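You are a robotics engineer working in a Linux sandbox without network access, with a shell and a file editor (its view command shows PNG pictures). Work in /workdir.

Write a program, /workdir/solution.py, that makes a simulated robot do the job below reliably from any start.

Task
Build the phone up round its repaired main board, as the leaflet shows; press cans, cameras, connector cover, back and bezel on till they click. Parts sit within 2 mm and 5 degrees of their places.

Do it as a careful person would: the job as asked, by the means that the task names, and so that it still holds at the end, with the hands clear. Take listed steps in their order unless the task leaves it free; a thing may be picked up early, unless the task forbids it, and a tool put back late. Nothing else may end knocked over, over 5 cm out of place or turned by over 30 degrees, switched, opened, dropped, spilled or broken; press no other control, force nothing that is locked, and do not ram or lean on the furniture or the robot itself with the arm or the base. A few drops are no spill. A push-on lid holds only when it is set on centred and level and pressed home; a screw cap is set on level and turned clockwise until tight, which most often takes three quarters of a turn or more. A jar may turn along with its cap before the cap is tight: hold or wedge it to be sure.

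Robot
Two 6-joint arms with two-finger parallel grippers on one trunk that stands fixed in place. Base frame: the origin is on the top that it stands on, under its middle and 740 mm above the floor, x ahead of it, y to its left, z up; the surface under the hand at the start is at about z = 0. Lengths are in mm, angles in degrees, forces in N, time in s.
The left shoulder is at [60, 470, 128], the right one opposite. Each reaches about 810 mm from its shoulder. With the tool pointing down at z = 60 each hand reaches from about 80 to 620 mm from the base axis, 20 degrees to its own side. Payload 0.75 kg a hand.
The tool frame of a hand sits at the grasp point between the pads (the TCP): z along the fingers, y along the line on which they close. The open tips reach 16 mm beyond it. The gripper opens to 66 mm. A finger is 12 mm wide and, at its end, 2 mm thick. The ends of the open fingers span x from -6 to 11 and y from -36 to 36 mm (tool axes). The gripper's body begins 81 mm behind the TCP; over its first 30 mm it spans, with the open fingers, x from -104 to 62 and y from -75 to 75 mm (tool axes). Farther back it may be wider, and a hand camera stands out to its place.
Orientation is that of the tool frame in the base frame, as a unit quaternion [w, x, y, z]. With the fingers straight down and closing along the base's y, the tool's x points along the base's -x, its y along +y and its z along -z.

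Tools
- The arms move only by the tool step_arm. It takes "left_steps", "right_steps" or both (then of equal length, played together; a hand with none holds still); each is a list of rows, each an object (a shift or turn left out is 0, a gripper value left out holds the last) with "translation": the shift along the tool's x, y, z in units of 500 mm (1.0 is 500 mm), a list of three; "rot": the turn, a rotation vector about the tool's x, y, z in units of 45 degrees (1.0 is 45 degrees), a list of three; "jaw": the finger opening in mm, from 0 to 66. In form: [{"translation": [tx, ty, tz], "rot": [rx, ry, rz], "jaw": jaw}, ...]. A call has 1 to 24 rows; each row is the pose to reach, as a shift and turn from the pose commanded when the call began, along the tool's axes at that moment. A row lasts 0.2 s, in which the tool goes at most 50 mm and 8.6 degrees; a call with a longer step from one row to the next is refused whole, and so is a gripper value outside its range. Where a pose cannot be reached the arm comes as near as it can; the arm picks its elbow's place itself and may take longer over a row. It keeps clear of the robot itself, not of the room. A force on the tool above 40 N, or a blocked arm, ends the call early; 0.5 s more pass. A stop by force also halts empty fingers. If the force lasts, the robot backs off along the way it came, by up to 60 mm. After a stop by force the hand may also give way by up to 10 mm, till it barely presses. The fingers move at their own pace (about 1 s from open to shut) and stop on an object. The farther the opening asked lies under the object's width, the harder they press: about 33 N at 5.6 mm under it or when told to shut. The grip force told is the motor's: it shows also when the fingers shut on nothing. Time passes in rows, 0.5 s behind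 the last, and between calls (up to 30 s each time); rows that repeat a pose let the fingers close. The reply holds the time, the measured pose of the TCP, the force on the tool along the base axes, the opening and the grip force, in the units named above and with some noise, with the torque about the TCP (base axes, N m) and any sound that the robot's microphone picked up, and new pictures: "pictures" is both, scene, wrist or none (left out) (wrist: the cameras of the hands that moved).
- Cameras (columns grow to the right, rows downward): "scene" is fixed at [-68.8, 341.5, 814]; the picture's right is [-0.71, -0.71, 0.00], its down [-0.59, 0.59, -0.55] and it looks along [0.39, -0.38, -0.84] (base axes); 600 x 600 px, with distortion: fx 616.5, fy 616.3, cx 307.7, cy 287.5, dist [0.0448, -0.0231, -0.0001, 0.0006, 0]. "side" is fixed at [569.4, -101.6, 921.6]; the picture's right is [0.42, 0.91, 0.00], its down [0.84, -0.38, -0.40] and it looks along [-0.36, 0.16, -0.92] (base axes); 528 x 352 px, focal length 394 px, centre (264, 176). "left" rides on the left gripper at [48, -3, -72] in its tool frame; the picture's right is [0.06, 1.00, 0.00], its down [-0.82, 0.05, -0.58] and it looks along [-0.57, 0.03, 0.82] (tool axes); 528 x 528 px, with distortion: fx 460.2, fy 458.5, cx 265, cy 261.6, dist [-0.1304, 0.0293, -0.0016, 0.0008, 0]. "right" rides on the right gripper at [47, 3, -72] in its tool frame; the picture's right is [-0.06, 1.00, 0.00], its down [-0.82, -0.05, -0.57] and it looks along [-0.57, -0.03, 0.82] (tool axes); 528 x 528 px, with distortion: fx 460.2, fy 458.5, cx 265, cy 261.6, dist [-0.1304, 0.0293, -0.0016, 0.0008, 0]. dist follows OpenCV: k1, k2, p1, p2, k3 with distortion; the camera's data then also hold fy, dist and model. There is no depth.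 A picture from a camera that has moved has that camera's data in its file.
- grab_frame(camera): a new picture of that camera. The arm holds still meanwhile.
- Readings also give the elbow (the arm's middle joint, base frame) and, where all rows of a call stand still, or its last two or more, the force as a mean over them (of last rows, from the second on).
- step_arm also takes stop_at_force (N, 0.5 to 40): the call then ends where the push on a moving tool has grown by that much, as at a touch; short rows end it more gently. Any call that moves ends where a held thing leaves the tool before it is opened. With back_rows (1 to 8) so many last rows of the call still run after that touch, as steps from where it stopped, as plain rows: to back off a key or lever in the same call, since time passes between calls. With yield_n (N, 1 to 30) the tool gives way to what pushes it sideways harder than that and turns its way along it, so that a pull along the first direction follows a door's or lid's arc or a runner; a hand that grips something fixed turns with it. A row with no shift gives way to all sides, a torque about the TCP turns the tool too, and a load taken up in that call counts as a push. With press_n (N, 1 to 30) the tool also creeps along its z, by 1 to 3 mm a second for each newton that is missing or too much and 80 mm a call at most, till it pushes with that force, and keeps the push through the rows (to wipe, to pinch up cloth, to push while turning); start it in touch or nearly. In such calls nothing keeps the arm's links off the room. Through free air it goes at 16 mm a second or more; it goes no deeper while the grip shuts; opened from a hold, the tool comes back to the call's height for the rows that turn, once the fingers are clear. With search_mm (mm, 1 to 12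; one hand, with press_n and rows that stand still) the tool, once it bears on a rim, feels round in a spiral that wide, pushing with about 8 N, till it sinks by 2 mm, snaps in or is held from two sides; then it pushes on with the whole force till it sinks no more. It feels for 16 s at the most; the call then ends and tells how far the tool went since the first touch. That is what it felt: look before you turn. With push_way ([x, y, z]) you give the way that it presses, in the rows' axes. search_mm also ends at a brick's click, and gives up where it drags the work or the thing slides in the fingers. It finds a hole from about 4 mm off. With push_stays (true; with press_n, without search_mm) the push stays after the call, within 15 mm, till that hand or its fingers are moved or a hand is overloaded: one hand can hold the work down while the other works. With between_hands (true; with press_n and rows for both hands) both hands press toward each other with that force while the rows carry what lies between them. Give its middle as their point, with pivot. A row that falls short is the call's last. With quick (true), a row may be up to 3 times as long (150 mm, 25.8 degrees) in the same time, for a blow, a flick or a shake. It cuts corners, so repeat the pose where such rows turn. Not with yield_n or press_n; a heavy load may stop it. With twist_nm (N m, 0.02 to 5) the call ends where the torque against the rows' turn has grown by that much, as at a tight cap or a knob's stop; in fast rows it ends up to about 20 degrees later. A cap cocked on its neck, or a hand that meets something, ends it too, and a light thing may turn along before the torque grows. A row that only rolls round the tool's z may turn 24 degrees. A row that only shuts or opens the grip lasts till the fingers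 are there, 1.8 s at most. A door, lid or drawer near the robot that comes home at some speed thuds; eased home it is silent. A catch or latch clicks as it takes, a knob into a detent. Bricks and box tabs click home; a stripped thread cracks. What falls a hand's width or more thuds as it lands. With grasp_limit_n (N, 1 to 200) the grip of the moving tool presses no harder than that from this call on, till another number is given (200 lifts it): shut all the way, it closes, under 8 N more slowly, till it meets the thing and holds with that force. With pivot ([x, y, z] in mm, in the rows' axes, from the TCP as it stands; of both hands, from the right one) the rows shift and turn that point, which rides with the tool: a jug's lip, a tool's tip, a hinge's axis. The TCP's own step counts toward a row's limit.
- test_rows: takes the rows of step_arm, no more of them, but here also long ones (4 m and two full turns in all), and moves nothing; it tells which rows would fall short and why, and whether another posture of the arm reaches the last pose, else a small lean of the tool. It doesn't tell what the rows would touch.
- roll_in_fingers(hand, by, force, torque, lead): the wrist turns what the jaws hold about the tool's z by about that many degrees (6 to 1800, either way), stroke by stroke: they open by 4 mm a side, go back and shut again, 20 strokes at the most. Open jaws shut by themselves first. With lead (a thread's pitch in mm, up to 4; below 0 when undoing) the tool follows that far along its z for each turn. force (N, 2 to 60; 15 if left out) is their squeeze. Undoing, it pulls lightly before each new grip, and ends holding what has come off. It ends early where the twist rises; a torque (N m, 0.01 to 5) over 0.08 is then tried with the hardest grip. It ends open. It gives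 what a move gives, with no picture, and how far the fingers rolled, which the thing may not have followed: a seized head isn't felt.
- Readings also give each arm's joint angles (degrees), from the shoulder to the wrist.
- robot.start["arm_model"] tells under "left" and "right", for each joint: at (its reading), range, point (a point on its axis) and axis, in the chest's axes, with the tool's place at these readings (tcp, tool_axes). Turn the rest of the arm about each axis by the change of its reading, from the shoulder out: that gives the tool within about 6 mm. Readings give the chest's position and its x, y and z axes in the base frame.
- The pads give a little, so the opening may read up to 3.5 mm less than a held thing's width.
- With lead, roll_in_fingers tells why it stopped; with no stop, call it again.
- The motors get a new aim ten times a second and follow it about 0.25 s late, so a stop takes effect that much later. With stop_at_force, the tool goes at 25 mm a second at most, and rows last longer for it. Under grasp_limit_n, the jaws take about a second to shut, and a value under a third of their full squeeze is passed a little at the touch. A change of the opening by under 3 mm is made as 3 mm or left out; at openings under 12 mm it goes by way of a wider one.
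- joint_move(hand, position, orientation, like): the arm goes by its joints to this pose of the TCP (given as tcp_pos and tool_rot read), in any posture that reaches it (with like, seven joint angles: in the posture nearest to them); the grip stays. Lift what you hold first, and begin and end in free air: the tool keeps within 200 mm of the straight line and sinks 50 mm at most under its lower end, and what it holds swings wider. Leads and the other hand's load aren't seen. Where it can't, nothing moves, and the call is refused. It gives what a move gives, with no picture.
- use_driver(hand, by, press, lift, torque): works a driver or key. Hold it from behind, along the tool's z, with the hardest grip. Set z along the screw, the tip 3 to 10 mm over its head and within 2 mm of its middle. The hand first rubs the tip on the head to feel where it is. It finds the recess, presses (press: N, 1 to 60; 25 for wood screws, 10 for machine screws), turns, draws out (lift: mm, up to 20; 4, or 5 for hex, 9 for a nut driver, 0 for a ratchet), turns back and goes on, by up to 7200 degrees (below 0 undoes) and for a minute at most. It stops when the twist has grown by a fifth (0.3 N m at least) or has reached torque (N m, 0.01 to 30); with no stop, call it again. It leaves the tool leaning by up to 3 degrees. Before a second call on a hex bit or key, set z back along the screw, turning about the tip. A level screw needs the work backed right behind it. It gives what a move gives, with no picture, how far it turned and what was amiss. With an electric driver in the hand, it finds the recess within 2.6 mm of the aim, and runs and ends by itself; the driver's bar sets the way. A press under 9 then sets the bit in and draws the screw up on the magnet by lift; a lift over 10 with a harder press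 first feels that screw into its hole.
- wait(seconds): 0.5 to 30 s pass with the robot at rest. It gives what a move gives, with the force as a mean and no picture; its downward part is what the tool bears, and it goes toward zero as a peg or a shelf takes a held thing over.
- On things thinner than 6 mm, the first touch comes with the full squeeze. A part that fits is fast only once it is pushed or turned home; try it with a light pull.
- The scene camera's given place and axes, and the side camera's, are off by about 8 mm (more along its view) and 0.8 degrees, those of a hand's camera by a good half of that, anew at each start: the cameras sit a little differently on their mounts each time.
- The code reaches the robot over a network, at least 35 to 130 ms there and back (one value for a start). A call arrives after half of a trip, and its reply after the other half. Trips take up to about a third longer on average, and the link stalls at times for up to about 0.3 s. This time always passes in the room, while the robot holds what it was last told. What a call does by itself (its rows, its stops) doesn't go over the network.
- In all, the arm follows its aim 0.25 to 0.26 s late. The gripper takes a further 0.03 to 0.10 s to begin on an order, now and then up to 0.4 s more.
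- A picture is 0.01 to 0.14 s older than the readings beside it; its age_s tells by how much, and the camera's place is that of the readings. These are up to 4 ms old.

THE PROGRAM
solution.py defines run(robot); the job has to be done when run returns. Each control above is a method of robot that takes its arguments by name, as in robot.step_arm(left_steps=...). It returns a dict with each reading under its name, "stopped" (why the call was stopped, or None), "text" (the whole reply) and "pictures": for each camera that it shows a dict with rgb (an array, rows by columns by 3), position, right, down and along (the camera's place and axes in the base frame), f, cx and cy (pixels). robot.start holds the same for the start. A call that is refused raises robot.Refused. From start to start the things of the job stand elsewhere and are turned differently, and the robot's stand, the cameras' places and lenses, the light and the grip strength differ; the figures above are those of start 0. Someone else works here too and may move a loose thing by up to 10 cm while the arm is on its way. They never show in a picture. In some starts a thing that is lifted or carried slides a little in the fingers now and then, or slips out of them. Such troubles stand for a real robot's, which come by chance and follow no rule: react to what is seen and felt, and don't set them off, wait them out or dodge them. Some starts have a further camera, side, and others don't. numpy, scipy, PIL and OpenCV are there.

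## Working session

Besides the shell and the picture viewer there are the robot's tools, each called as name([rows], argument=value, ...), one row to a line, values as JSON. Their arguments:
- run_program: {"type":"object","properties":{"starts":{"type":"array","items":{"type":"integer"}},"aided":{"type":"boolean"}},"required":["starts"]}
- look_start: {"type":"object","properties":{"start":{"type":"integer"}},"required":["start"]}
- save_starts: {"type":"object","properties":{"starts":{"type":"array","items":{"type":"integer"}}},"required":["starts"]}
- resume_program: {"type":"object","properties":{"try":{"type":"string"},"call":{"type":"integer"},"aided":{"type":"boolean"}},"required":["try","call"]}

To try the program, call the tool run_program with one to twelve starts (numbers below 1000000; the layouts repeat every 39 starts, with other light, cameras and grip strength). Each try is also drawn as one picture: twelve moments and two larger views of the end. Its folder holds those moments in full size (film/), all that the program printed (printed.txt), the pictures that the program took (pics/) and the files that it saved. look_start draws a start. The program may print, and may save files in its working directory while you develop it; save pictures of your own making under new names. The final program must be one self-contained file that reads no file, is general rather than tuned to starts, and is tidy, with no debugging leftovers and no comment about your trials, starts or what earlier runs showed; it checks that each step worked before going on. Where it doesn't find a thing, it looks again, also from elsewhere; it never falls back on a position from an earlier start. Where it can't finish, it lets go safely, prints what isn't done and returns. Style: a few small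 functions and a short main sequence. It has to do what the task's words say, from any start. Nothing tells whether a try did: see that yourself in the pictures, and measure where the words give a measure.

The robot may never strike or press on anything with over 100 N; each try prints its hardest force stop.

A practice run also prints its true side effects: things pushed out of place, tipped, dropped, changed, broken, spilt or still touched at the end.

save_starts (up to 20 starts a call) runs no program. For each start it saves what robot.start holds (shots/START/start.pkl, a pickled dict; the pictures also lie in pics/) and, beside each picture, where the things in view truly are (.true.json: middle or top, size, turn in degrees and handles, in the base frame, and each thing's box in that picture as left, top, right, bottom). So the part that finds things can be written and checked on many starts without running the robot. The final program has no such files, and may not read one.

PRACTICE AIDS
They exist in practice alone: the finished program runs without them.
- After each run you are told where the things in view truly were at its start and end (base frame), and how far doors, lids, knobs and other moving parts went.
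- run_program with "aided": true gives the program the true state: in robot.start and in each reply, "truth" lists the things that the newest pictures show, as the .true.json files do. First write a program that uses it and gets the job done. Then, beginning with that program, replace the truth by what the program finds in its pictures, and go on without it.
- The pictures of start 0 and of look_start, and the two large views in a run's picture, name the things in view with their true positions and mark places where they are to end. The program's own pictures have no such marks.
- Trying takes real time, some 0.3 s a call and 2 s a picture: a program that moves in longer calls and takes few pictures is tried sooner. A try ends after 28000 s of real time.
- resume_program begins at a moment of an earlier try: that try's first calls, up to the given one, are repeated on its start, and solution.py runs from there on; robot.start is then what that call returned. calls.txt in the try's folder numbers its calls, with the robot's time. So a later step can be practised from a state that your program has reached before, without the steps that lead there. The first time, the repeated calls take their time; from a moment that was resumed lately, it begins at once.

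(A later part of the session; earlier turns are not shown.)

View /workdir/dev/m.png

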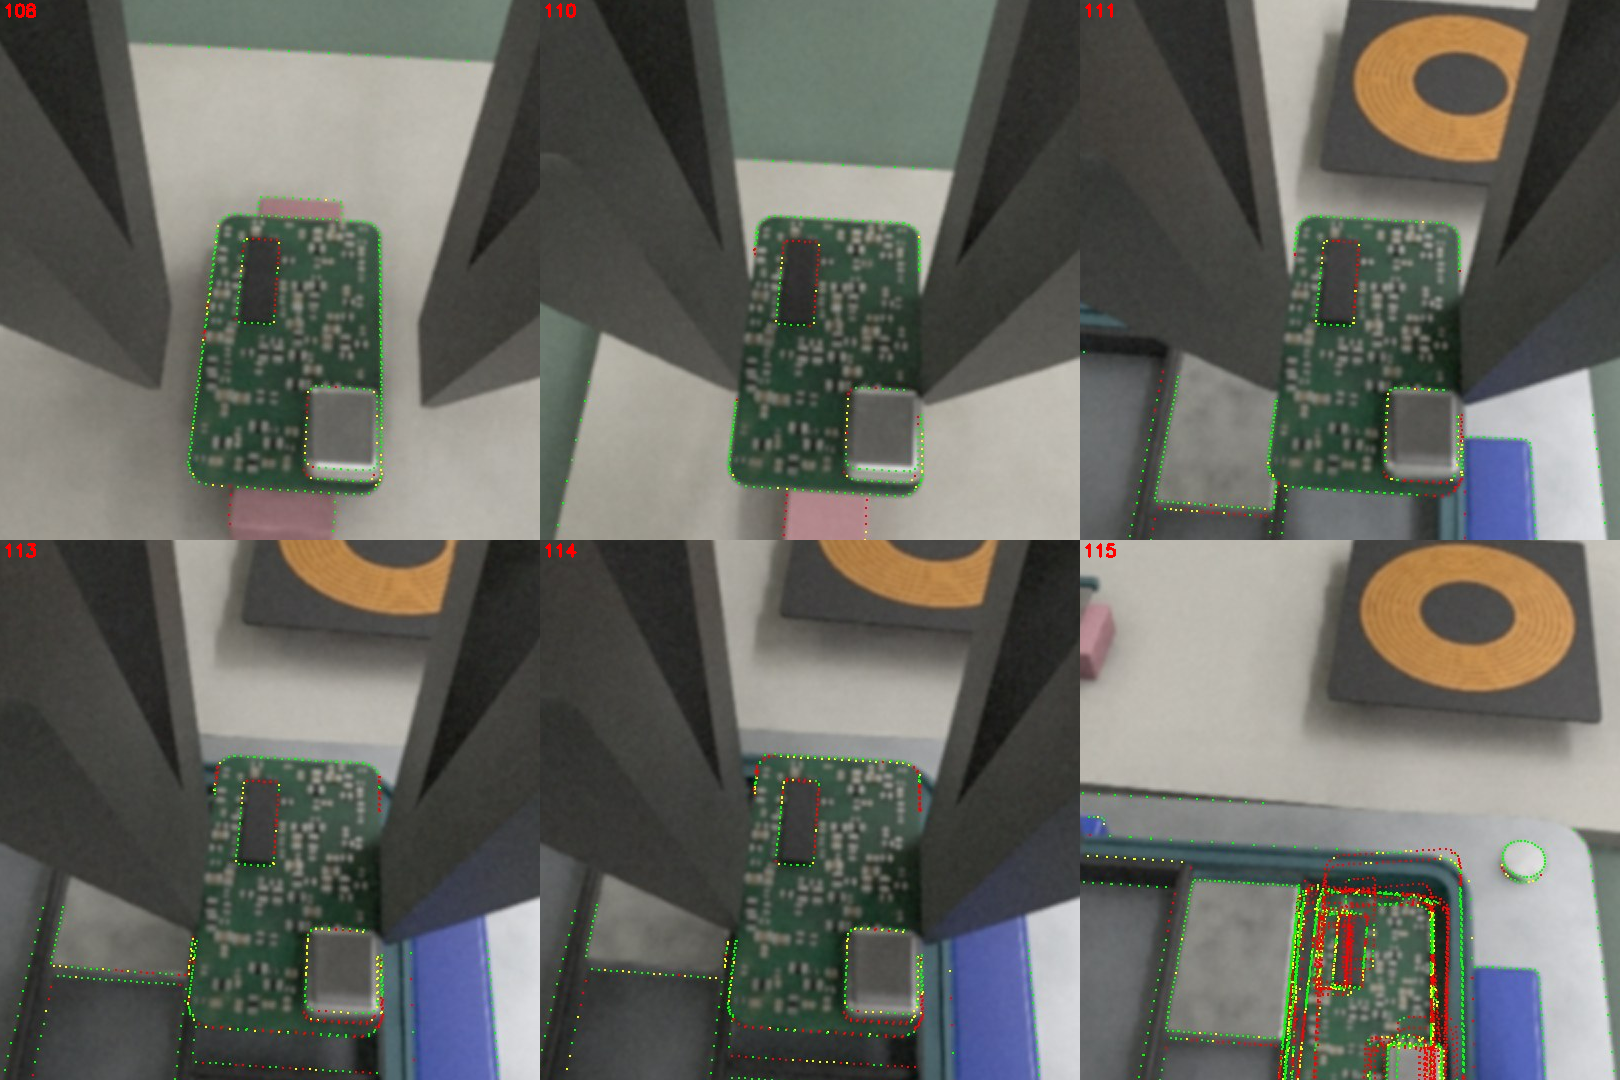

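```bash
cd /workdir/runs; awk '/== press t=.* connector/{p=1} p{print} /== choose_grip t=.* coin/{if(p)exit}' 059_start111/full.txt | grep -v " jig \| frame \|main board" | cut -c1-150 | head -50; echo; awk '/== place t=.* small camera/{p=1} p{print} /== choose_grip t=.* conn/{if(p)exit}' 059_start114/full.txt | grep -v " jig \| frame \|main board" | cut -c1-150 | head -110
```

```text
== press t=666 connector cover left
  v085 connector cover  n  80 share 0.64 [ 0.14  0.26 -0.08 -0.06 -0.13  0.02] sd [0.23 0.38 0.53 0.99] 0.0s g0
  v085 connector cover  n  80 share 0.65 [ 0.2   0.27 -0.05  0.06  0.02  0.04] sd [0.64 0.71 0.53 1.11] 0.1s g0
  v086 connector cover  n  79 share 0.60 [ 0.01  0.04 -0.01 -0.   -0.04 -0.02] sd [0.16 0.14 0.37 0.66] 0.0s g0
  v086 connector cover  n  79 share 0.60 [ 0.03  0.06 -0.01  0.03 -0.   -0.01] sd [0.62 0.62 0.37 0.83] 0.1s g0
  settle 4s [  0.5   -0.64 -12.29   0.21   0.14  -0.1 ] -> [ 0.21 -0.49 -0.37  0.1   0.2   0.06]
  settle 7s [ 0.21 -0.49 -2.67  0.1   0.2   0.06] -> [-0.04  0.14 -0.08  0.25  0.25  0.04]
  v push [ 0  0 -4] [-0.24  0.49 -0.62] [-0.6, 1.3, 3.2]
  v push [ 0  0 -8] [-0.47  0.79 -0.81] [-4.3, 6.9, 7.0]
  v push [  0   0 -12] [-0.61  0.87 -0.99] [-5.2, 7.7, 10.7]
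  v push [  0   0 -16] [-0.58  0.83 -1.08] [12.5, -17.9, 21.1]
  v push [  0   0 -20] [-0.54  0.95 -1.11] [8.6, -11.2, 21.2]
  v push [  0   0 -24] [-0.68  1.06 -1.  ] [-7.1, 11.6, 16.6]
  !! t=702.4 stopped in row 3 (left hand): the force on the tool passed its limit at 40 N (the readings []
connector cover: stopped in row 3 (left hand): the force on the tool passed its limit at 40 N (the readings are from after the stop)
== recover t=702 connector cover left
  v091 left mat         n 656 share 0.62 [-0.06 -0.1  -0.13 -0.02  0.01 -0.05] sd [0.44 0.43 0.47 0.11] 0.1s g0
== confirm t=720 connector cover left
  v092 connector cover  n  80 share 0.69 [-0.16 -0.29 -0.1   0.03  0.13 -0.91] sd [1.57 1.57 0.58 5.  ] 0.2s g0
  v092 connector cover  n  80 share 0.69 [-0.16 -0.29 -0.1   0.02  0.14 -0.92] sd [1.68 1.68 0.58 5.03] 0.2s g0
  v093 connector cover  n  74 share 0.62 [-0.24 -0.09  0.24 -0.18 -1.04 -0.25] sd [0.33 0.23 0.56 1.03] 0.0s g0
  v093 connector cover  n  74 share 0.62 [-0.27 -0.06  0.05 -0.05 -0.57  0.18] sd [0.69 0.64 0.56 1.15] 0.1s g0
confirm connector cover True [389.   0.  27.] -> [388.1   0.6  27.3] tilt 0 t=726
== press t=726 connector cover left
  v094 connector cover  n  80 share 0.66 [ 0.37 -0.08 -0.    0.    0.   -0.02] sd [0.73 0.73 0.14 1.52] 0.1s g0
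  v094 connector cover  n  80 share 0.66 [ 0.38 -0.08 -0.    0.    0.   -0.03] sd [0.95 0.95 0.14 1.6 ] 0.1s g0
  v095 connector cover  n  80 share 0.59 [ 0.03  0.03 -0.   -0.    0.   -0.05] sd [0.13 0.11 0.14 0.65] 0.0s g0
  v095 connector cover  n  80 share 0.59 [ 0.06  0.08 -0.01 -0.    0.    0.04] sd [0.61 0.61 0.14 0.82] 0.1s g0
  settle 7s [ -0.45   0.87 -14.08   0.53   0.5   -0.12] -> [-0.02 -0.24  0.62  0.11  0.19 -0.21]
  settle 10s [-0.02 -0.24 -1.68  0.11  0.19 -0.21] -> [-0.06 -0.43  0.43  0.16  0.29 -0.34]
  v push [ 0  0 -4] [ 0.07 -0.34 -0.8 ] [16.4, -24.6, 8.7]
  v push [ 0  0 -8] [-0.5  0.6 -0.6] [-1.4, 3.4, 6.9]
  v push [  0   0 -12] [-0.47  0.46 -1.  ] [13.1, -19.7, 18.7]
  v push [  0   0 -16] [-0.57  0.56 -1.1 ] [13.3, -19.4, 21.3]
  v push [  0   0 -20] [-0.67  0.66 -1.1 ] [-3.2, 6.5, 17.6]
  !! t=767.0 stopped in row 4 (left hand): the force on the tool passed its limit at 40 N (the readings ['heard: snap']
connector cover: stopped in row 4 (left hand): the force on the tool passed its limit at 40 N (the readings are from after the stop)
== recover t=767 connector cover left
== choose_grip t=782 coin motor left

== place t=530 small camera left
  v067 small camera     n  62 share 0.86 [-0.01 -0.   -0.01 -0.01  0.13  0.  ] sd [0.15 0.07 0.16 0.54] 0.0s g0
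  v068 small camera     n  72 share 0.75 [ 0.   -0.   -0.   -0.02  0.21  0.02] sd [0.15 0.06 0.15 0.54] 0.0s g1
  v068 small camera     n  72 share 0.78 [ 0.01 -0.   -0.05 -0.03  1.16  0.02] sd [0.25 0.21 1.51 0.73] 0.2s g1
  settle 5s [-0.82 -0.36 -8.47 -0.14  0.13 -0.09] -> [ 0.28 -0.31 -0.33  0.    0.    0.13]
  v069 small camera     n  58 share 0.70 [ 0.   -0.   -0.   -0.    0.07 -0.  ] sd [0.15 0.05 0.15 0.53] 0.0s g0
  v069 small camera     n  68 share 0.72 [ 0.01 -0.   -0.02 -0.02  1.05  0.  ] sd [0.25 0.21 1.51 0.73] 0.2s g1
  settle 5s [ 0.28 -0.34 -1.41 -0.07  0.    0.13] -> [-0.16 -0.07 -0.35  0.11  0.17  0.2 ]
  v070 small camera     n  59 share 0.72 [ 0.    0.   -0.01  0.01  0.08 -0.01] sd [0.15 0.05 0.15 0.53] 0.0s g0
  v070 small camera     n  69 share 0.75 [ 0.01  0.01 -0.05  0.07  1.33 -0.01] sd [0.25 0.21 1.51 0.73] 0.2s g1
  settle 0s [ 0.03 -0.17 -0.3   0.01  0.16  0.21] -> [ 0.03 -0.17 -0.3   0.01  0.16  0.21]
  v071 small camera     n 119 share 0.62 [ 0.38 -0.13  0.1  -0.03  0.08 -0.01] sd [1.01 1.   0.71 2.5 ] 0.2s g0
  v071 small camera     n 119 share 0.61 [ 0.4  -0.13  0.16  0.04 -0.25 -0.16] sd [1.17 1.17 0.71 2.55] 0.3s g0
== press t=558 small camera left
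  v072 small camera     n 128 share 0.71 [-0.47 -0.01  0.49 -0.13  0.15 -0.2 ] sd [0.47 0.24 0.55 1.98] 0.1s g2
  v072 small camera     n 128 share 0.71 [-0.56  0.07  0.21 -0.06  0.07 -0.12] sd [0.76 0.65 0.55 2.05] 0.1s g2
  v073 small camera     n 121 share 0.75 [-0.01  0.01  0.    0.11  0.01  0.1 ] sd [0.11 0.12 0.24 1.73] 0.0s g0
  v073 small camera     n 121 share 0.75 [-0.06  0.04 -0.01  0.1   0.03  0.05] sd [0.61 0.61 0.24 1.8 ] 0.1s g0
  settle 11s [ -0.65  -0.23 -13.4   -0.38   0.37   0.12] -> [-0.42  0.02 -0.53 -0.02  0.17 -0.02]
  settle 5s [-0.42  0.02 -2.83 -0.02  0.17 -0.02] -> [ 0.12  0.29 -0.24 -0.07  0.02 -0.02]
  v push [ 0  0 -4] [-0.29 -0.52 -0.7 ] [-6.1, -8.6, 0.2]
  v push [ 0  0 -8] [-0.29 -0.72 -1.  ] [5.4, 7.6, 11.6]
  v push [  0   0 -12] [-0.29 -0.82 -1.1 ] [-3.8, -4.6, 12.3]
  v push [  0   0 -16] [-0.44 -1.   -1.3 ] [7.8, 10.3, 20.5]
  v push [  0   0 -20] [-0.44 -1.1  -1.3 ] [-3.7, -7.7, 18.5]
  v push [  0   0 -24] [-0.41 -1.18 -1.5 ] [11.8, 16.1, 29.1]
  v push [0. 0. 0.] [0.22 0.44 1.  ] [0.9, 3.1, -0.8]
  v074 small camera     n 124 share 0.72 [-0.08  0.06 -0.08  0.1  -0.12 -0.  ] sd [0.71 0.71 0.55 2.03] 0.1s g0
  v074 small camera     n 124 share 0.72 [-0.08  0.06 -0.1   0.05 -0.14  0.  ] sd [0.93 0.93 0.55 2.09] 0.1s g0
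BAD pressed small camera right [24, 52, 0] [-0.14 -0.05  0.52  0.05  0.13 -0.13]
== press t=614 small camera right
  v075 small camera     n 125 share 0.72 [-0.01  0.04 -0.08  0.17 -0.04  0.16] sd [0.29 0.28 0.5  1.62] 0.0s g0
  v075 small camera     n 125 share 0.73 [-0.01  0.05 -0.09  0.13 -0.04  0.17] sd [0.67 0.66 0.5  1.7 ] 0.1s g0
  v076 small camera     n 115 share 0.76 [ 0.    0.05 -0.05  0.15  0.03  0.17] sd [0.19 0.18 0.47 1.36] 0.0s g0
  v076 small camera     n 115 share 0.77 [ 0.    0.09 -0.05  0.19 -0.01  0.14] sd [0.63 0.63 0.47 1.44] 0.1s g0
  settle 10s [ -0.51  -0.77 -12.39  -0.41   0.11  -0.01] -> [ 0.14 -0.35 -0.4  -0.1   0.27  0.11]
  settle 6s [ 0.14 -0.35 -2.7  -0.1   0.27  0.11] -> [ 0.04  0.33  0.1  -0.1   0.27  0.12]
  v push [ 0  0 -4] [ 0.32  0.35 -0.5 ] [5.2, 7.9, 5.2]
  v push [ 0  0 -8] [ 0.12 -0.05 -0.8 ] [13.8, 18.4, 16.0]
  v push [  0   0 -12] [-0.08 -0.25 -0.8 ] [11.1, 16.6, 18.1]
  v push [  0   0 -16] [-0.08 -0.25 -0.7 ] [-3.3, -4.1, 15.2]
  v push [  0   0 -20] [-0.16 -0.23 -1.01] [15.0, 20.9, 26.5]
  v push [0. 0. 0.] [0.14 0.38 0.69] [5.1, 8.2, 2.3]
  v077 small camera     n 122 share 0.71 [-0.23  0.04 -0.04  0.13 -0.13  0.36] sd [0.73 0.72 0.67 1.93] 0.1s g0
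  v077 small camera     n 122 share 0.71 [-0.24  0.05 -0.08  0.12 -0.13  0.36] sd [0.94 0.94 0.67 2.  ] 0.1s g0
BAD pressed small camera right [20, 53, 0] [-0.4   0.06  0.36  0.49 -0.    0.55]
== press t=656 small camera right
  v078 small camera     n 123 share 0.72 [-0.05  0.04 -0.11  0.04  0.05  0.24] sd [0.32 0.3  0.62 1.71] 0.0s g0
  v078 small camera     n 123 share 0.72 [-0.06  0.05 -0.12  0.03  0.07  0.23] sd [0.68 0.67 0.62 1.78] 0.1s g0
  v079 small camera     n 115 share 0.75 [-0.03  0.01 -0.06  0.13  0.05  0.06] sd [0.23 0.21 0.58 1.57] 0.0s g0
  v079 small camera     n 115 share 0.75 [-0.06  0.01 -0.06  0.08  0.13  0.16] sd [0.64 0.64 0.58 1.65] 0.1s g0
  settle 10s [ -0.84  -1.14 -13.24  -0.31   0.41   0.01] -> [-0.31 -0.23 -0.96 -0.36  0.26  0.03]
  settle 7s [-0.31 -0.23 -3.26 -0.36  0.26  0.03] -> [ 0.02  0.14 -0.17 -0.05  0.16 -0.02]
  v push [ 0  0 -4] [-0.4  -0.09 -0.6 ] [-3.0, -3.9, 3.1]
  v push [ 0  0 -8] [-0.4  -0.29 -0.7 ] [8.5, 10.6, 14.0]
  v push [  0   0 -12] [-0.4  -0.39 -0.9 ] [-3.4, -3.0, 13.8]
  v push [  0   0 -16] [-0.4  -0.39 -1.  ] [8.7, 12.0, 22.3]
  v push [  0   0 -20] [-0.37 -0.47 -1.01] [-3.4, -4.5, 20.1]
  !! t=693.6 stopped in row 4 (right hand): the force on the tool passed its limit at 40 N (the reading []
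small camera: stopped in row 4 (right hand): the force on the tool passed its limit at 40 N (the readings are from after the stop)
== recover t=694 small camera right
  v084 left mat         n 691 share 0.58 [-0.1  -0.35  0.03 -0.02 -0.01  0.11] sd [0.83 0.83 0.96 0.15] 0.2s g0
== confirm t=720 small camera right
  v085 small camera     n 115 share 0.83 [ 0.13 -0.03 -0.1   0.09 -0.29  3.32] sd [1.61 1.61 0.62 5.  ] 0.2s g0
  v086 small camera     n 130 share 0.75 [ 0.17 -0.1   0.36 -0.33 -0.15  0.18] sd [0.22 0.21 0.59 2.21] 0.0s g0
  v086 small camera     n 130 share 0.75 [ 0.19  0.04 -0.02 -0.1  -0.05  0.58] sd [0.64 0.64 0.59 2.26] 0.1s g0
confirm small camera True [394. -33.  27.] -> [394.1 -33.9  26.8] tilt 0 t=725
== spin t=725 small camera right
  v087 small camera     n 144 share 0.63 [-0.2  -0.06 -0.    0.    0.    0.02] sd [0.73 0.73 0.16 1.52] 0.1s g2
  v087 small camera     n 144 share 0.63 [-0.2  -0.06 -0.    0.    0.    0.  ] sd [0.95 0.95 0.16 1.6 ] 0.1s g2
  v088 small camera     n 143 share 0.62 [ 0.02 -0.05  0.01  0.01  0.    0.05] sd [0.11 0.09 0.15 1.31] 0.0s g1
  v088 small camera     n 143 share 0.63 [ 0.05 -0.08 -0.    0.01  0.    0.09] sd [0.61 0.61 0.15 1.4 ] 0.1s g2
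  settle 8s [ -1.27  -0.5  -13.48  -0.53   0.31   0.02] -> [-0.16  0.03  0.19 -0.12  0.24 -0.05]
  settle 6s [-0.16  0.03 -2.11 -0.12  0.24 -0.05] -> [ 0.12 -0.11 -0.31 -0.2   0.32 -0.05]
  v push [ 0  0 -7] [-0.22 -0.52 -0.9 ] [-9.9, -13.6, 3.9]
  v push [0. 0. 0.] [0.09 0.2  0.4 ] [5.2, 7.5, 1.1]
  v089 small camera     n 144 share 0.69 [-0.17 -0.13 -0.08  0.13 -0.07  2.15] sd [1.   1.   0.71 5.  ] 0.1s g2
  v089 small camera     n 144 share 0.69 [-0.18 -0.13 -0.11  0.08 -0.08  2.36] sd [1.17 1.17 0.71 5.03] 0.2s g1
  ok squared small camera right [-0.17 -0.14 -0.08  0.13 -0.07  3.48]
== press t=762 small camera right
  v090 small camera     n 129 share 0.76 [ 0.2   0.1   0.17 -0.16 -0.33  0.5 ] sd [0.34 0.24 0.61 1.81] 0.0s g0
  v090 small camera     n 129 share 0.77 [ 0.14  0.19 -0.05 -0.08 -0.23  0.59] sd [0.69 0.65 0.61 1.87] 0.1s g0
  v091 small camera     n 130 share 0.78 [-0.01  0.01 -0.05 -0.1  -0.1   0.19] sd [0.18 0.17 0.48 1.28] 0.0s g0
  v091 small camera     n 130 share 0.78 [-0.02  0.03 -0.06 -0.09 -0.07  0.2 ] sd [0.63 0.62 0.48 1.37] 0.1s g0
  settle 8s [ -0.09  -0.17 -13.63  -0.2    0.2    0.13] -> [ 0.17  0.38  0.56 -0.1   0.26 -0.  ]
  settle 4s [ 0.17  0.38 -1.74 -0.1   0.26 -0.  ] -> [-0.24  0.23 -0.24 -0.25  0.31  0.  ]
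  v push [ 0  0 -4] [ 0.11 -0.   -0.3 ] [5.6, 7.1, 5.5]
  v push [ 0  0 -8] [ 0.1 -0.1 -0.4] [7.5, 9.4, 13.2]
  v push [  0   0 -12] [-0.19 -0.25 -0.91] [9.6, 14.5, 18.9]
  v push [  0   0 -16] [-0.27 -0.48 -0.91] [-3.7, -6.1, 15.5]
  v push [  0   0 -20] [-0.27 -0.57 -1.11] [15.5, 19.9, 25.1]
  v push [0. 0. 0.] [0.12 0.43 0.79] [4.7, 6.3, 0.9]
  v092 small camera     n 129 share 0.83 [ 0.06  0.11 -0.17 -0.22 -0.45  0.49] sd [0.72 0.72 0.66 1.78] 0.1s g0
BAD pressed small camera right [20, 53, 0] [ 0.06  0.09 -0.11 -0.31 -0.94  4.67]
== spin t=801 small camera right
  v093 small camera     n 143 share 0.70 [-0.02 -0.19  0.24 -0.01 -0.27  0.12] sd [0.31 0.3  0.59 1.14] 0.0s g1
  v093 small camera     n 143 share 0.70 [-0.16 -0.19  0.01  0.03 -0.05  0.13] sd [0.68 0.67 0.59 1.24] 0.1s g2
  v094 small camera     n 144 share 0.67 [-0.02  0.04 -0.06  0.02 -0.02  0.1 ] sd [0.24 0.12 0.46 0.95] 0.0s g2
  v094 small camera     n 144 share 0.67 [-0.02  0.07 -0.05  0.05 -0.07  0.13] sd [0.65 0.61 0.46 1.07] 0.1s g2
  settle 4s [-0.87  0.54 -9.45 -0.22  0.16  0.04] -> [-0.41  0.06 -0.96 -0.31  0.24  0.05]
  settle 10s [-0.41  0.06 -3.26 -0.31  0.24  0.05] -> [ 0.11 -0.03 -0.27 -0.22  0.16  0.06]
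  v push [ 0  0 -7] [ 0.13  0.03 -0.5 ] [-0.8, 1.0, 9.0]
  v push [0. 0. 0.] [-0.   0.1  0.6] [5.4, 8.2, 0.6]
  v095 small camera     n 144 share 0.70 [-0.17 -0.08 -0.16  0.16 -0.3   4.03] sd [1.   1.   0.71 5.  ] 0.1s g2
  v095 small camera     n 144 share 0.70 [-0.19 -0.09 -0.17  0.15 -0.35  3.19] sd [1.17 1.17 0.71 5.03] 0.2s g0
  ok squared small camera right [-0.17 -0.08 -0.16  0.17 -0.3   5.5 ]
== spin t=836 small camera right
  v096 small camera     n 144 share 0.77 [ 0.   -0.01 -0.06  0.02 -0.14  0.76] sd [0.35 0.24 0.61 1.77] 0.0s g0
  v096 small camera     n 144 share 0.77 [ 0.   -0.01 -0.06  0.02 -0.14  0.92] sd [0.69 0.65 0.61 1.84] 0.1s g0
  v097 small camera     n 143 share 0.75 [-0.02  0.   -0.04  0.02 -0.04  0.42] sd [0.26 0.11 0.55 1.16] 0.0s g1
```

```bash
cd /workdir/runs; awk '/== spin t=836/{p=1} p{print} /== choose_grip t=.* conn/{if(p)exit}' 059_start114/full.txt | grep -v " jig \| frame \|main board\|settle" | cut -c1-150 | head -60; cd ../dev; grep -h "pressed" ../runs/05[2469]*/full.txt | sed -E 's/ +/ /g; s/^ ?(ok|BAD) pressed (.*) (left|right) \[([0-9]+), ([0-9]+), ([0-9]+)\].*/\2|\1|\4/' | sort | uniq -c | awk '{printf "%s; ", $0} END{print ""}' | sed -E 's/ +/ /g' | fold -w 200
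```

```text
== spin t=836 small camera right
  v096 small camera     n 144 share 0.77 [ 0.   -0.01 -0.06  0.02 -0.14  0.76] sd [0.35 0.24 0.61 1.77] 0.0s g0
  v096 small camera     n 144 share 0.77 [ 0.   -0.01 -0.06  0.02 -0.14  0.92] sd [0.69 0.65 0.61 1.84] 0.1s g0
  v097 small camera     n 143 share 0.75 [-0.02  0.   -0.04  0.02 -0.04  0.42] sd [0.26 0.11 0.55 1.16] 0.0s g1
  v097 small camera     n 143 share 0.75 [-0.04  0.01 -0.04  0.02 -0.    0.51] sd [0.65 0.61 0.55 1.26] 0.1s g1
  v push [ 0  0 -7] [ 0.12 -0.22 -1.  ] [11.1, 16.4, 13.8]
  v push [0. 0. 0.] [-0.    0.09  0.9 ] [-7.1, -7.8, -2.5]
  v098 small camera     n 144 share 0.69 [-0.18 -0.13 -0.08  0.14 -0.14  1.66] sd [1.   1.   0.71 5.  ] 0.1s g2
  v098 small camera     n 144 share 0.69 [-0.19 -0.13 -0.1   0.1  -0.15  1.39] sd [1.17 1.17 0.71 5.03] 0.2s g1
  ok squared small camera right [-0.17 -0.14 -0.08  0.14 -0.13  3.67]
== spin t=881 small camera right
  v099 small camera     n 144 share 0.73 [ 0.01 -0.01 -0.05 -0.03 -0.07  0.1 ] sd [0.35 0.24 0.6  1.69] 0.0s g0
  v099 small camera     n 144 share 0.74 [ 0.02 -0.01 -0.05 -0.01 -0.03 -0.03] sd [0.69 0.64 0.6  1.76] 0.1s g0
  v100 small camera     n 143 share 0.72 [-0.02 -0.01 -0.07 -0.05  0.01  0.06] sd [0.26 0.11 0.55 1.2 ] 0.0s g1
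  v100 small camera     n 143 share 0.72 [-0.   -0.02 -0.05 -0.06  0.01  0.1 ] sd [0.65 0.61 0.55 1.3 ] 0.1s g1
  v push [ 0  0 -7] [-0.06 -0.29 -0.4 ] [0.8, 0.1, 6.9]
  v push [0. 0. 0.] [0.  0.2 0.1] [0.8, 3.4, -1.0]
  v101 small camera     n 144 share 0.67 [-0.15 -0.11 -0.13  0.12 -0.18  0.73] sd [1.   1.   0.71 5.  ] 0.1s g1
  v101 small camera     n 144 share 0.67 [-0.14 -0.11 -0.12  0.13 -0.14  0.56] sd [1.17 1.17 0.71 5.03] 0.2s g0
  ok squared small camera right [-0.14 -0.11 -0.13  0.12 -0.18  1.87]
== press t=928 small camera right
  v102 small camera     n 129 share 0.72 [ 0.17  0.12  0.2  -0.04 -0.09 -0.31] sd [0.35 0.24 0.61 2.01] 0.0s g0
  v102 small camera     n 142 share 0.72 [ 0.1   0.21 -0.04  0.05 -0.01 -0.73] sd [0.69 0.65 0.61 2.07] 0.1s g2
  v103 small camera     n 129 share 0.69 [ 0.    0.01  0.   -0.09 -0.04 -0.02] sd [0.19 0.17 0.48 1.73] 0.0s g0
  v103 small camera     n 129 share 0.70 [-0.03  0.07 -0.01 -0.    0.03  0.1 ] sd [0.63 0.62 0.48 1.8 ] 0.1s g0
  v push [ 0  0 -4] [ 0.02 -0.05 -0.41] [5.5, 7.5, 6.0]
  v push [ 0  0 -8] [ 0.02 -0.25 -0.81] [14.4, 19.1, 15.4]
  v push [  0   0 -12] [ 0.11 -0.35 -0.81] [11.5, 15.2, 18.3]
  v push [  0   0 -16] [ 0.11 -0.35 -0.91] [-4.3, -4.7, 15.5]
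  v push [  0   0 -20] [ 0.11 -0.45 -1.11] [5.9, 7.5, 21.2]
  !! t=960.8  ['heard: snap']
  v push [  0   0 -24] [ 0.29 -0.24 -1.52] [4.7, 7.4, 24.6]
  v push [0. 0. 0.] [ 0.   -0.01  0.5 ] [2.8, 3.2, -0.5]
  v104 small camera     n 115 share 0.81 [ 0.01  0.06 -0.13 -0.17 -0.09 -0.18] sd [0.73 0.73 0.51 1.52] 0.1s g0
  ok pressed small camera right [24, 53, 0] [ 0.01  0.05 -0.13 -0.17 -0.09 -0.18]
== choose_grip t=970 connector cover right
 4 back|ok|16; 26 back|ok|20; 14 back|ok|24; 20 bezel|ok|12; 24 bezel|ok|16; 12 connector cover|ok|12; 22 connector cover|ok|16; 7 connector cover|ok|20; 2 connector cover|ok|24; 2 connector cover|ok|
28; 26 large camera|ok|12; 15 large camera|ok|16; 1 large camera|ok|20; 1 large camera|ok|24; 3 large camera|ok|8; 18 large can|ok|12; 24 large can|ok|16; 3 large can|ok|20; 1 large can|ok|8; 2 small 
camera|BAD|20; 1 small camera|BAD|24; 24 small camera|ok|12; 16 small camera|ok|16; 2 small camera|ok|20; 1 small camera|ok|24; 3 small camera|ok|8; 12 small can|ok|12; 17 small can|ok|16; 13 small ca
n|ok|20; 4 small can|ok|24; 
```

```bash
cd /workdir; cat src/40_kin.py; cat src/10_geom.py | sed -n 1,116p
```

```text
# ---------------------------------------------------------------- the arms

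UPPER_ARM, FOREARM, HAND, CRANK = 305.9, 300, 199.8, 11.3
WIDE = 66.
SIGN = {"left": -1, "right": 1}
FLANGE = turn("y", 90)
DOWN = turn("y", 180)
LOWEST, HIGHEST = np.array([-170, -60, 21, -170, 8, -170]), np.array([170, 68, 165, 170, 123, 170])
STIFFNESS = np.array([250, 265, 227, 80, 80, 40])  # N m a radian
OFFSETS = [(.2, .2, 1.2), (.2, .7, .2), (.2, 1.5, .2), (3, .2, .2), (.2, 2.5, .2), (.2, .2, 3)]


def links(side, q):
    s = SIGN[side]
    return [pose((60, -470 * s, 128), turn("z", s * q[0])), pose(rot=turn("y", q[1] + CRANK - 90)),
            pose((UPPER_ARM, 0, 0), turn("y", q[2] - CRANK)), pose((FOREARM, 0, 0), turn("x", s * q[3])),
            pose(rot=turn("y", q[4])), pose((HAND, 0, 0), turn("x", s * q[5]) @ FLANGE)]


def forward(side, q):
    return np.linalg.multi_dot(links(side, q))


def backward(side, T):
    """The joint angles for a pose of the tool."""
    s = SIGN[side]
    wrist = carry(T, (0, 0, -HAND)) - (60, -470 * s, 128)
    span = min(norm(wrist), UPPER_ARM + FOREARM - .01)
    heading, bend, up = np.degrees([
        np.arctan2(wrist[1], wrist[0]),
        np.arccos((span ** 2 - UPPER_ARM ** 2 - FOREARM ** 2) / (2 * UPPER_ARM * FOREARM)),
        np.arcsin(unit(wrist)[2]) + np.arccos((UPPER_ARM ** 2 + span ** 2 - FOREARM ** 2) / (2 * UPPER_ARM * span))])
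    hand = (turn("z", heading) @ turn("y", bend - up)).T @ T[:3, :3] @ FLANGE.T
    a, b, c = Rotation.from_matrix(hand).as_euler("XYX", degrees=True)
    return np.array([s * heading, 90 - CRANK - up, bend + CRANK, s * a, b, s * c])


def sag(q):
    """How far the arm's weight bends each joint."""
    upper, fore = np.sin(np.radians([q[1] + CRANK, q[1] + q[2]]))
    return np.array([0, 1.13 * upper + .8 * fore, .33 * fore, 0, .08, 0])


def band(q):
    """How far each joint's friction lets it trail its aim."""
    return np.array([.14, .45 + .45 * sag(q)[1], .33, .17, .28, .16])


# ---------------------------------------------------------------- geometry (mm, degrees)


def turn(axis, degrees):
    return cv2.Rodrigues(np.radians(degrees) * np.eye(3)["xyz".index(axis)])[0]


def pose(xyz=(0, 0, 0), rot=np.eye(3)):
    T = np.eye(4)
    T[:3, :3], T[:3, 3] = rot, xyz
    return T


def flat(x=0, y=0, z=0, yaw=0):
    return pose((x, y, z), turn("z", yaw))


def twist(v):
    """The pose of a shift and a rotation vector."""
    return pose(v[:3], cv2.Rodrigues(np.radians(v[3:]))[0])


def untwist(T):
    return np.r_[T[:3, 3], Rotation.from_matrix(T[:3, :3]).as_rotvec(degrees=True)]


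def adjoint(T):
    """Turns a small twist of frame T into the same twist in T's parent."""
    A = block_diag(T[:3, :3], T[:3, :3])
    A[:3, 3:] = np.radians(np.cross(T[:3, 3], T[:3, :3].T).T)
    return A


def carry(T, points):
    return np.asarray(points) @ T[:3, :3].T + T[:3, 3]


def unit(v):
    return v / (norm(v, axis=-1, keepdims=True) + 1e-9)


def yaw_of(T):
    return np.degrees(np.arctan2(T[1, 0], T[0, 0]))


def tilt_of(T):
    return np.degrees(np.arccos(min(T[2, 2], 1)))


def level(T):
    """This pose, laid flat on the table."""
    return flat(*T[:2, 3], 0, yaw_of(T))


class World:
    """A tree of frames, with a Kalman filter over the errors of all their poses."""

    def __init__(self):
        self.parent, self.nominal, self.error, self.slot = {}, {}, {}, {}
        self.cov = np.zeros((0, 0))

    def put(self, name, parent, T, spread):
        if name not in self.slot:
            self.slot[name] = slice(len(self.cov), len(self.cov) + 6)
            self.cov = np.pad(self.cov, (0, 6))
        self.parent[name], self.nominal[name], self.error[name] = parent, T, np.eye(4)
        self.cov[self.slot[name]] = self.cov[:, self.slot[name]] = 0
        self.loosen(name, spread)

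    def move(self, name, parent, spread):
        """Hang a frame on another parent, where it is now."""
        change = np.eye(len(self.cov))
        change[self.slot[name]] = self.lever(name, parent)
        self.cov = change @ self.cov @ change.T
        self.nominal[name], self.error[name], self.parent[name] = self.at(name, parent), np.eye(4), parent
        self.loosen(name, spread)

    def loosen(self, name, spread):
        self.cov[self.slot[name], self.slot[name]] += np.diag(np.square(spread))

    def chain(self, name):
        """Each frame from the root down to this one, with its pose in the base frame."""
        if name is None:
            return [(None, np.eye(4))]
        above = self.chain(self.parent[name])
        return above + [(name, above[-1][1] @ self.nominal[name] @ self.error[name])]

    def at(self, name, within=None):
        return inv(self.chain(within)[-1][1]) @ self.chain(name)[-1][1]

    def lever(self, name, within):
        """How the errors of all frames twist one frame as seen from another."""
        H, back = np.zeros((6, len(self.cov))), inv(self.at(name))
        for end, sign in (name, 1), (within, -1):
            for frame, T in self.chain(end)[1:]:
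                H[:, self.slot[frame]] += sign * adjoint(back @ T)
        return H

    def doubt(self, name, within):
        H = self.lever(name, within)
        return H @ self.cov @ H.T + 1e-6 * np.eye(6)

    def correct(self, name, within, fit):
        """Take in where a picture showed one frame within another."""
        total = np.zeros(len(self.cov))
        for _ in range(3):
            H, miss = self.lever(name, within), untwist(inv(fit.pose) @ self.at(name, within))
            gain = self.cov @ H.T @ inv(np.eye(6) + fit.information @ H @ self.cov @ H.T)
            step = gain @ (fit.pull - fit.information @ (miss - H @ total)) - total
            total += step
            for frame, slot in self.slot.items():
                self.error[frame] = self.error[frame] @ twist(step[slot])
        self.cov -= gain @ fit.information @ H @ self.cov
        self.cov = (self.cov + self.cov.T) / 2
```

```bash
cd /workdir/runs; for f in 059*/full.txt 056*/full.txt; do echo -n "${f:0:12} "; grep "pressed" $f | sed -E 's/ +/ /g; s/^ ?(ok|BAD) pressed (.*) (l|r)(eft|ight) \[([0-9]+), ([0-9]+), ([0-9]+)\].*/\1:\3\5(\6,\7)/; s/ok://' | tr '\n' ' '; echo; done
```

```text
059_start107 r20(69,0) r12(77,1) r16(61,0) r12(65,1) r16(73,1) r20(77,0) r12(63,1) 
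059_start109 r12(70,0) r16(78,0) r16(63,0) r12(67,1) r16(75,1) r24(79,1) r12(65,1) 
059_start111 r16(39,4) r12(49,2) l16(46,4) l16(49,2) l20(46,0) l16(49,4) 
059_start112 r16(69,1) r20(76,0) r12(62,0) r12(65,0) r16(73,0) r20(77,1) r16(62,0) 
059_start113 r16(69,0) r20(77,0) r12(62,0) r12(66,1) r12(74,0) r24(78,0) r12(63,0) 
059_start114 r12(56,0) r16(65,0) r12(50,2) BAD:r24(52,0) BAD:r20(53,0) BAD:r20(53,0) r24(53,0) r16(62,1) r24(68,1) r12(49,0) 
059_start115 r16(69,0) r12(76,0) r12(61,0) r16(65,0) r16(73,1) r24(78,1) r12(63,1) 
059_start116 r12(70,1) r16(78,1) r12(62,0) r16(66,0) r20(74,1) r20(79,1) r16(64,0) 
059_start117 r8(41,4) r12(50,2) l8(45,4) l8(50,2) r16(47,4) r20(49,0) l12(49,4) 
059_start118 l12(51,0) r12(56,0) l12(58,0) l20(63,0) l16(57,0) l24(63,1) l12(60,0) 
059_start119 r12(71,1) r20(78,0) r16(64,0) r16(67,0) r12(75,1) r20(79,1) r16(65,0) 
059_start120 r16(71,1) r12(78,0) r16(63,0) r12(68,1) r20(75,1) r20(79,1) r16(65,0) 
056_start100 r16(51,0) r12(61,0) l12(57,0) l8(61,0) l16(55,0) l24(61,0) l16(59,0) 
056_start102 r16(70,1) r16(77,0) r12(62,0) r12(66,0) r24(74,0) r20(77,0) r16(64,0) 
056_start103 
056_start104 r12(69,1) r20(76,1) r20(62,1) r12(65,0) r12(72,0) r20(77,0) r12(63,1) 
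056_start105 r12(67,1) r24(75,1) r12(59,0) r12(63,1) r12(71,1) r20(75,0) r16(61,0) 
056_start106 r12(69,0) r24(77,0) r12(62,0) r16(66,0) r16(74,1) r24(78,1) r16(63,0) 
056_start93/ r16(70,0) r16(77,0) r12(63,1) r12(66,0) r12(74,1) r20(79,1) r16(64,0) 
056_start94/ r16(55,1) r12(65,0) r12(48,2) r12(50,0) r16(60,0) r20(66,0) r12(50,2) 
056_start95/ r12(70,0) r16(78,1) r16(63,0) r12(67,0) r20(75,1) r20(79,1) r12(65,0) 
056_start96/ r12(71,1) r20(78,1) r12(64,0) r12(67,0) r20(74,0) r20(79,0) r16(65,0) 
056_start97/ r12(56,0) r12(66,0) r12(48,0) r12(53,0) r16(63,0) r24(68,0) r16(49,0) 
056_start98/ 
```

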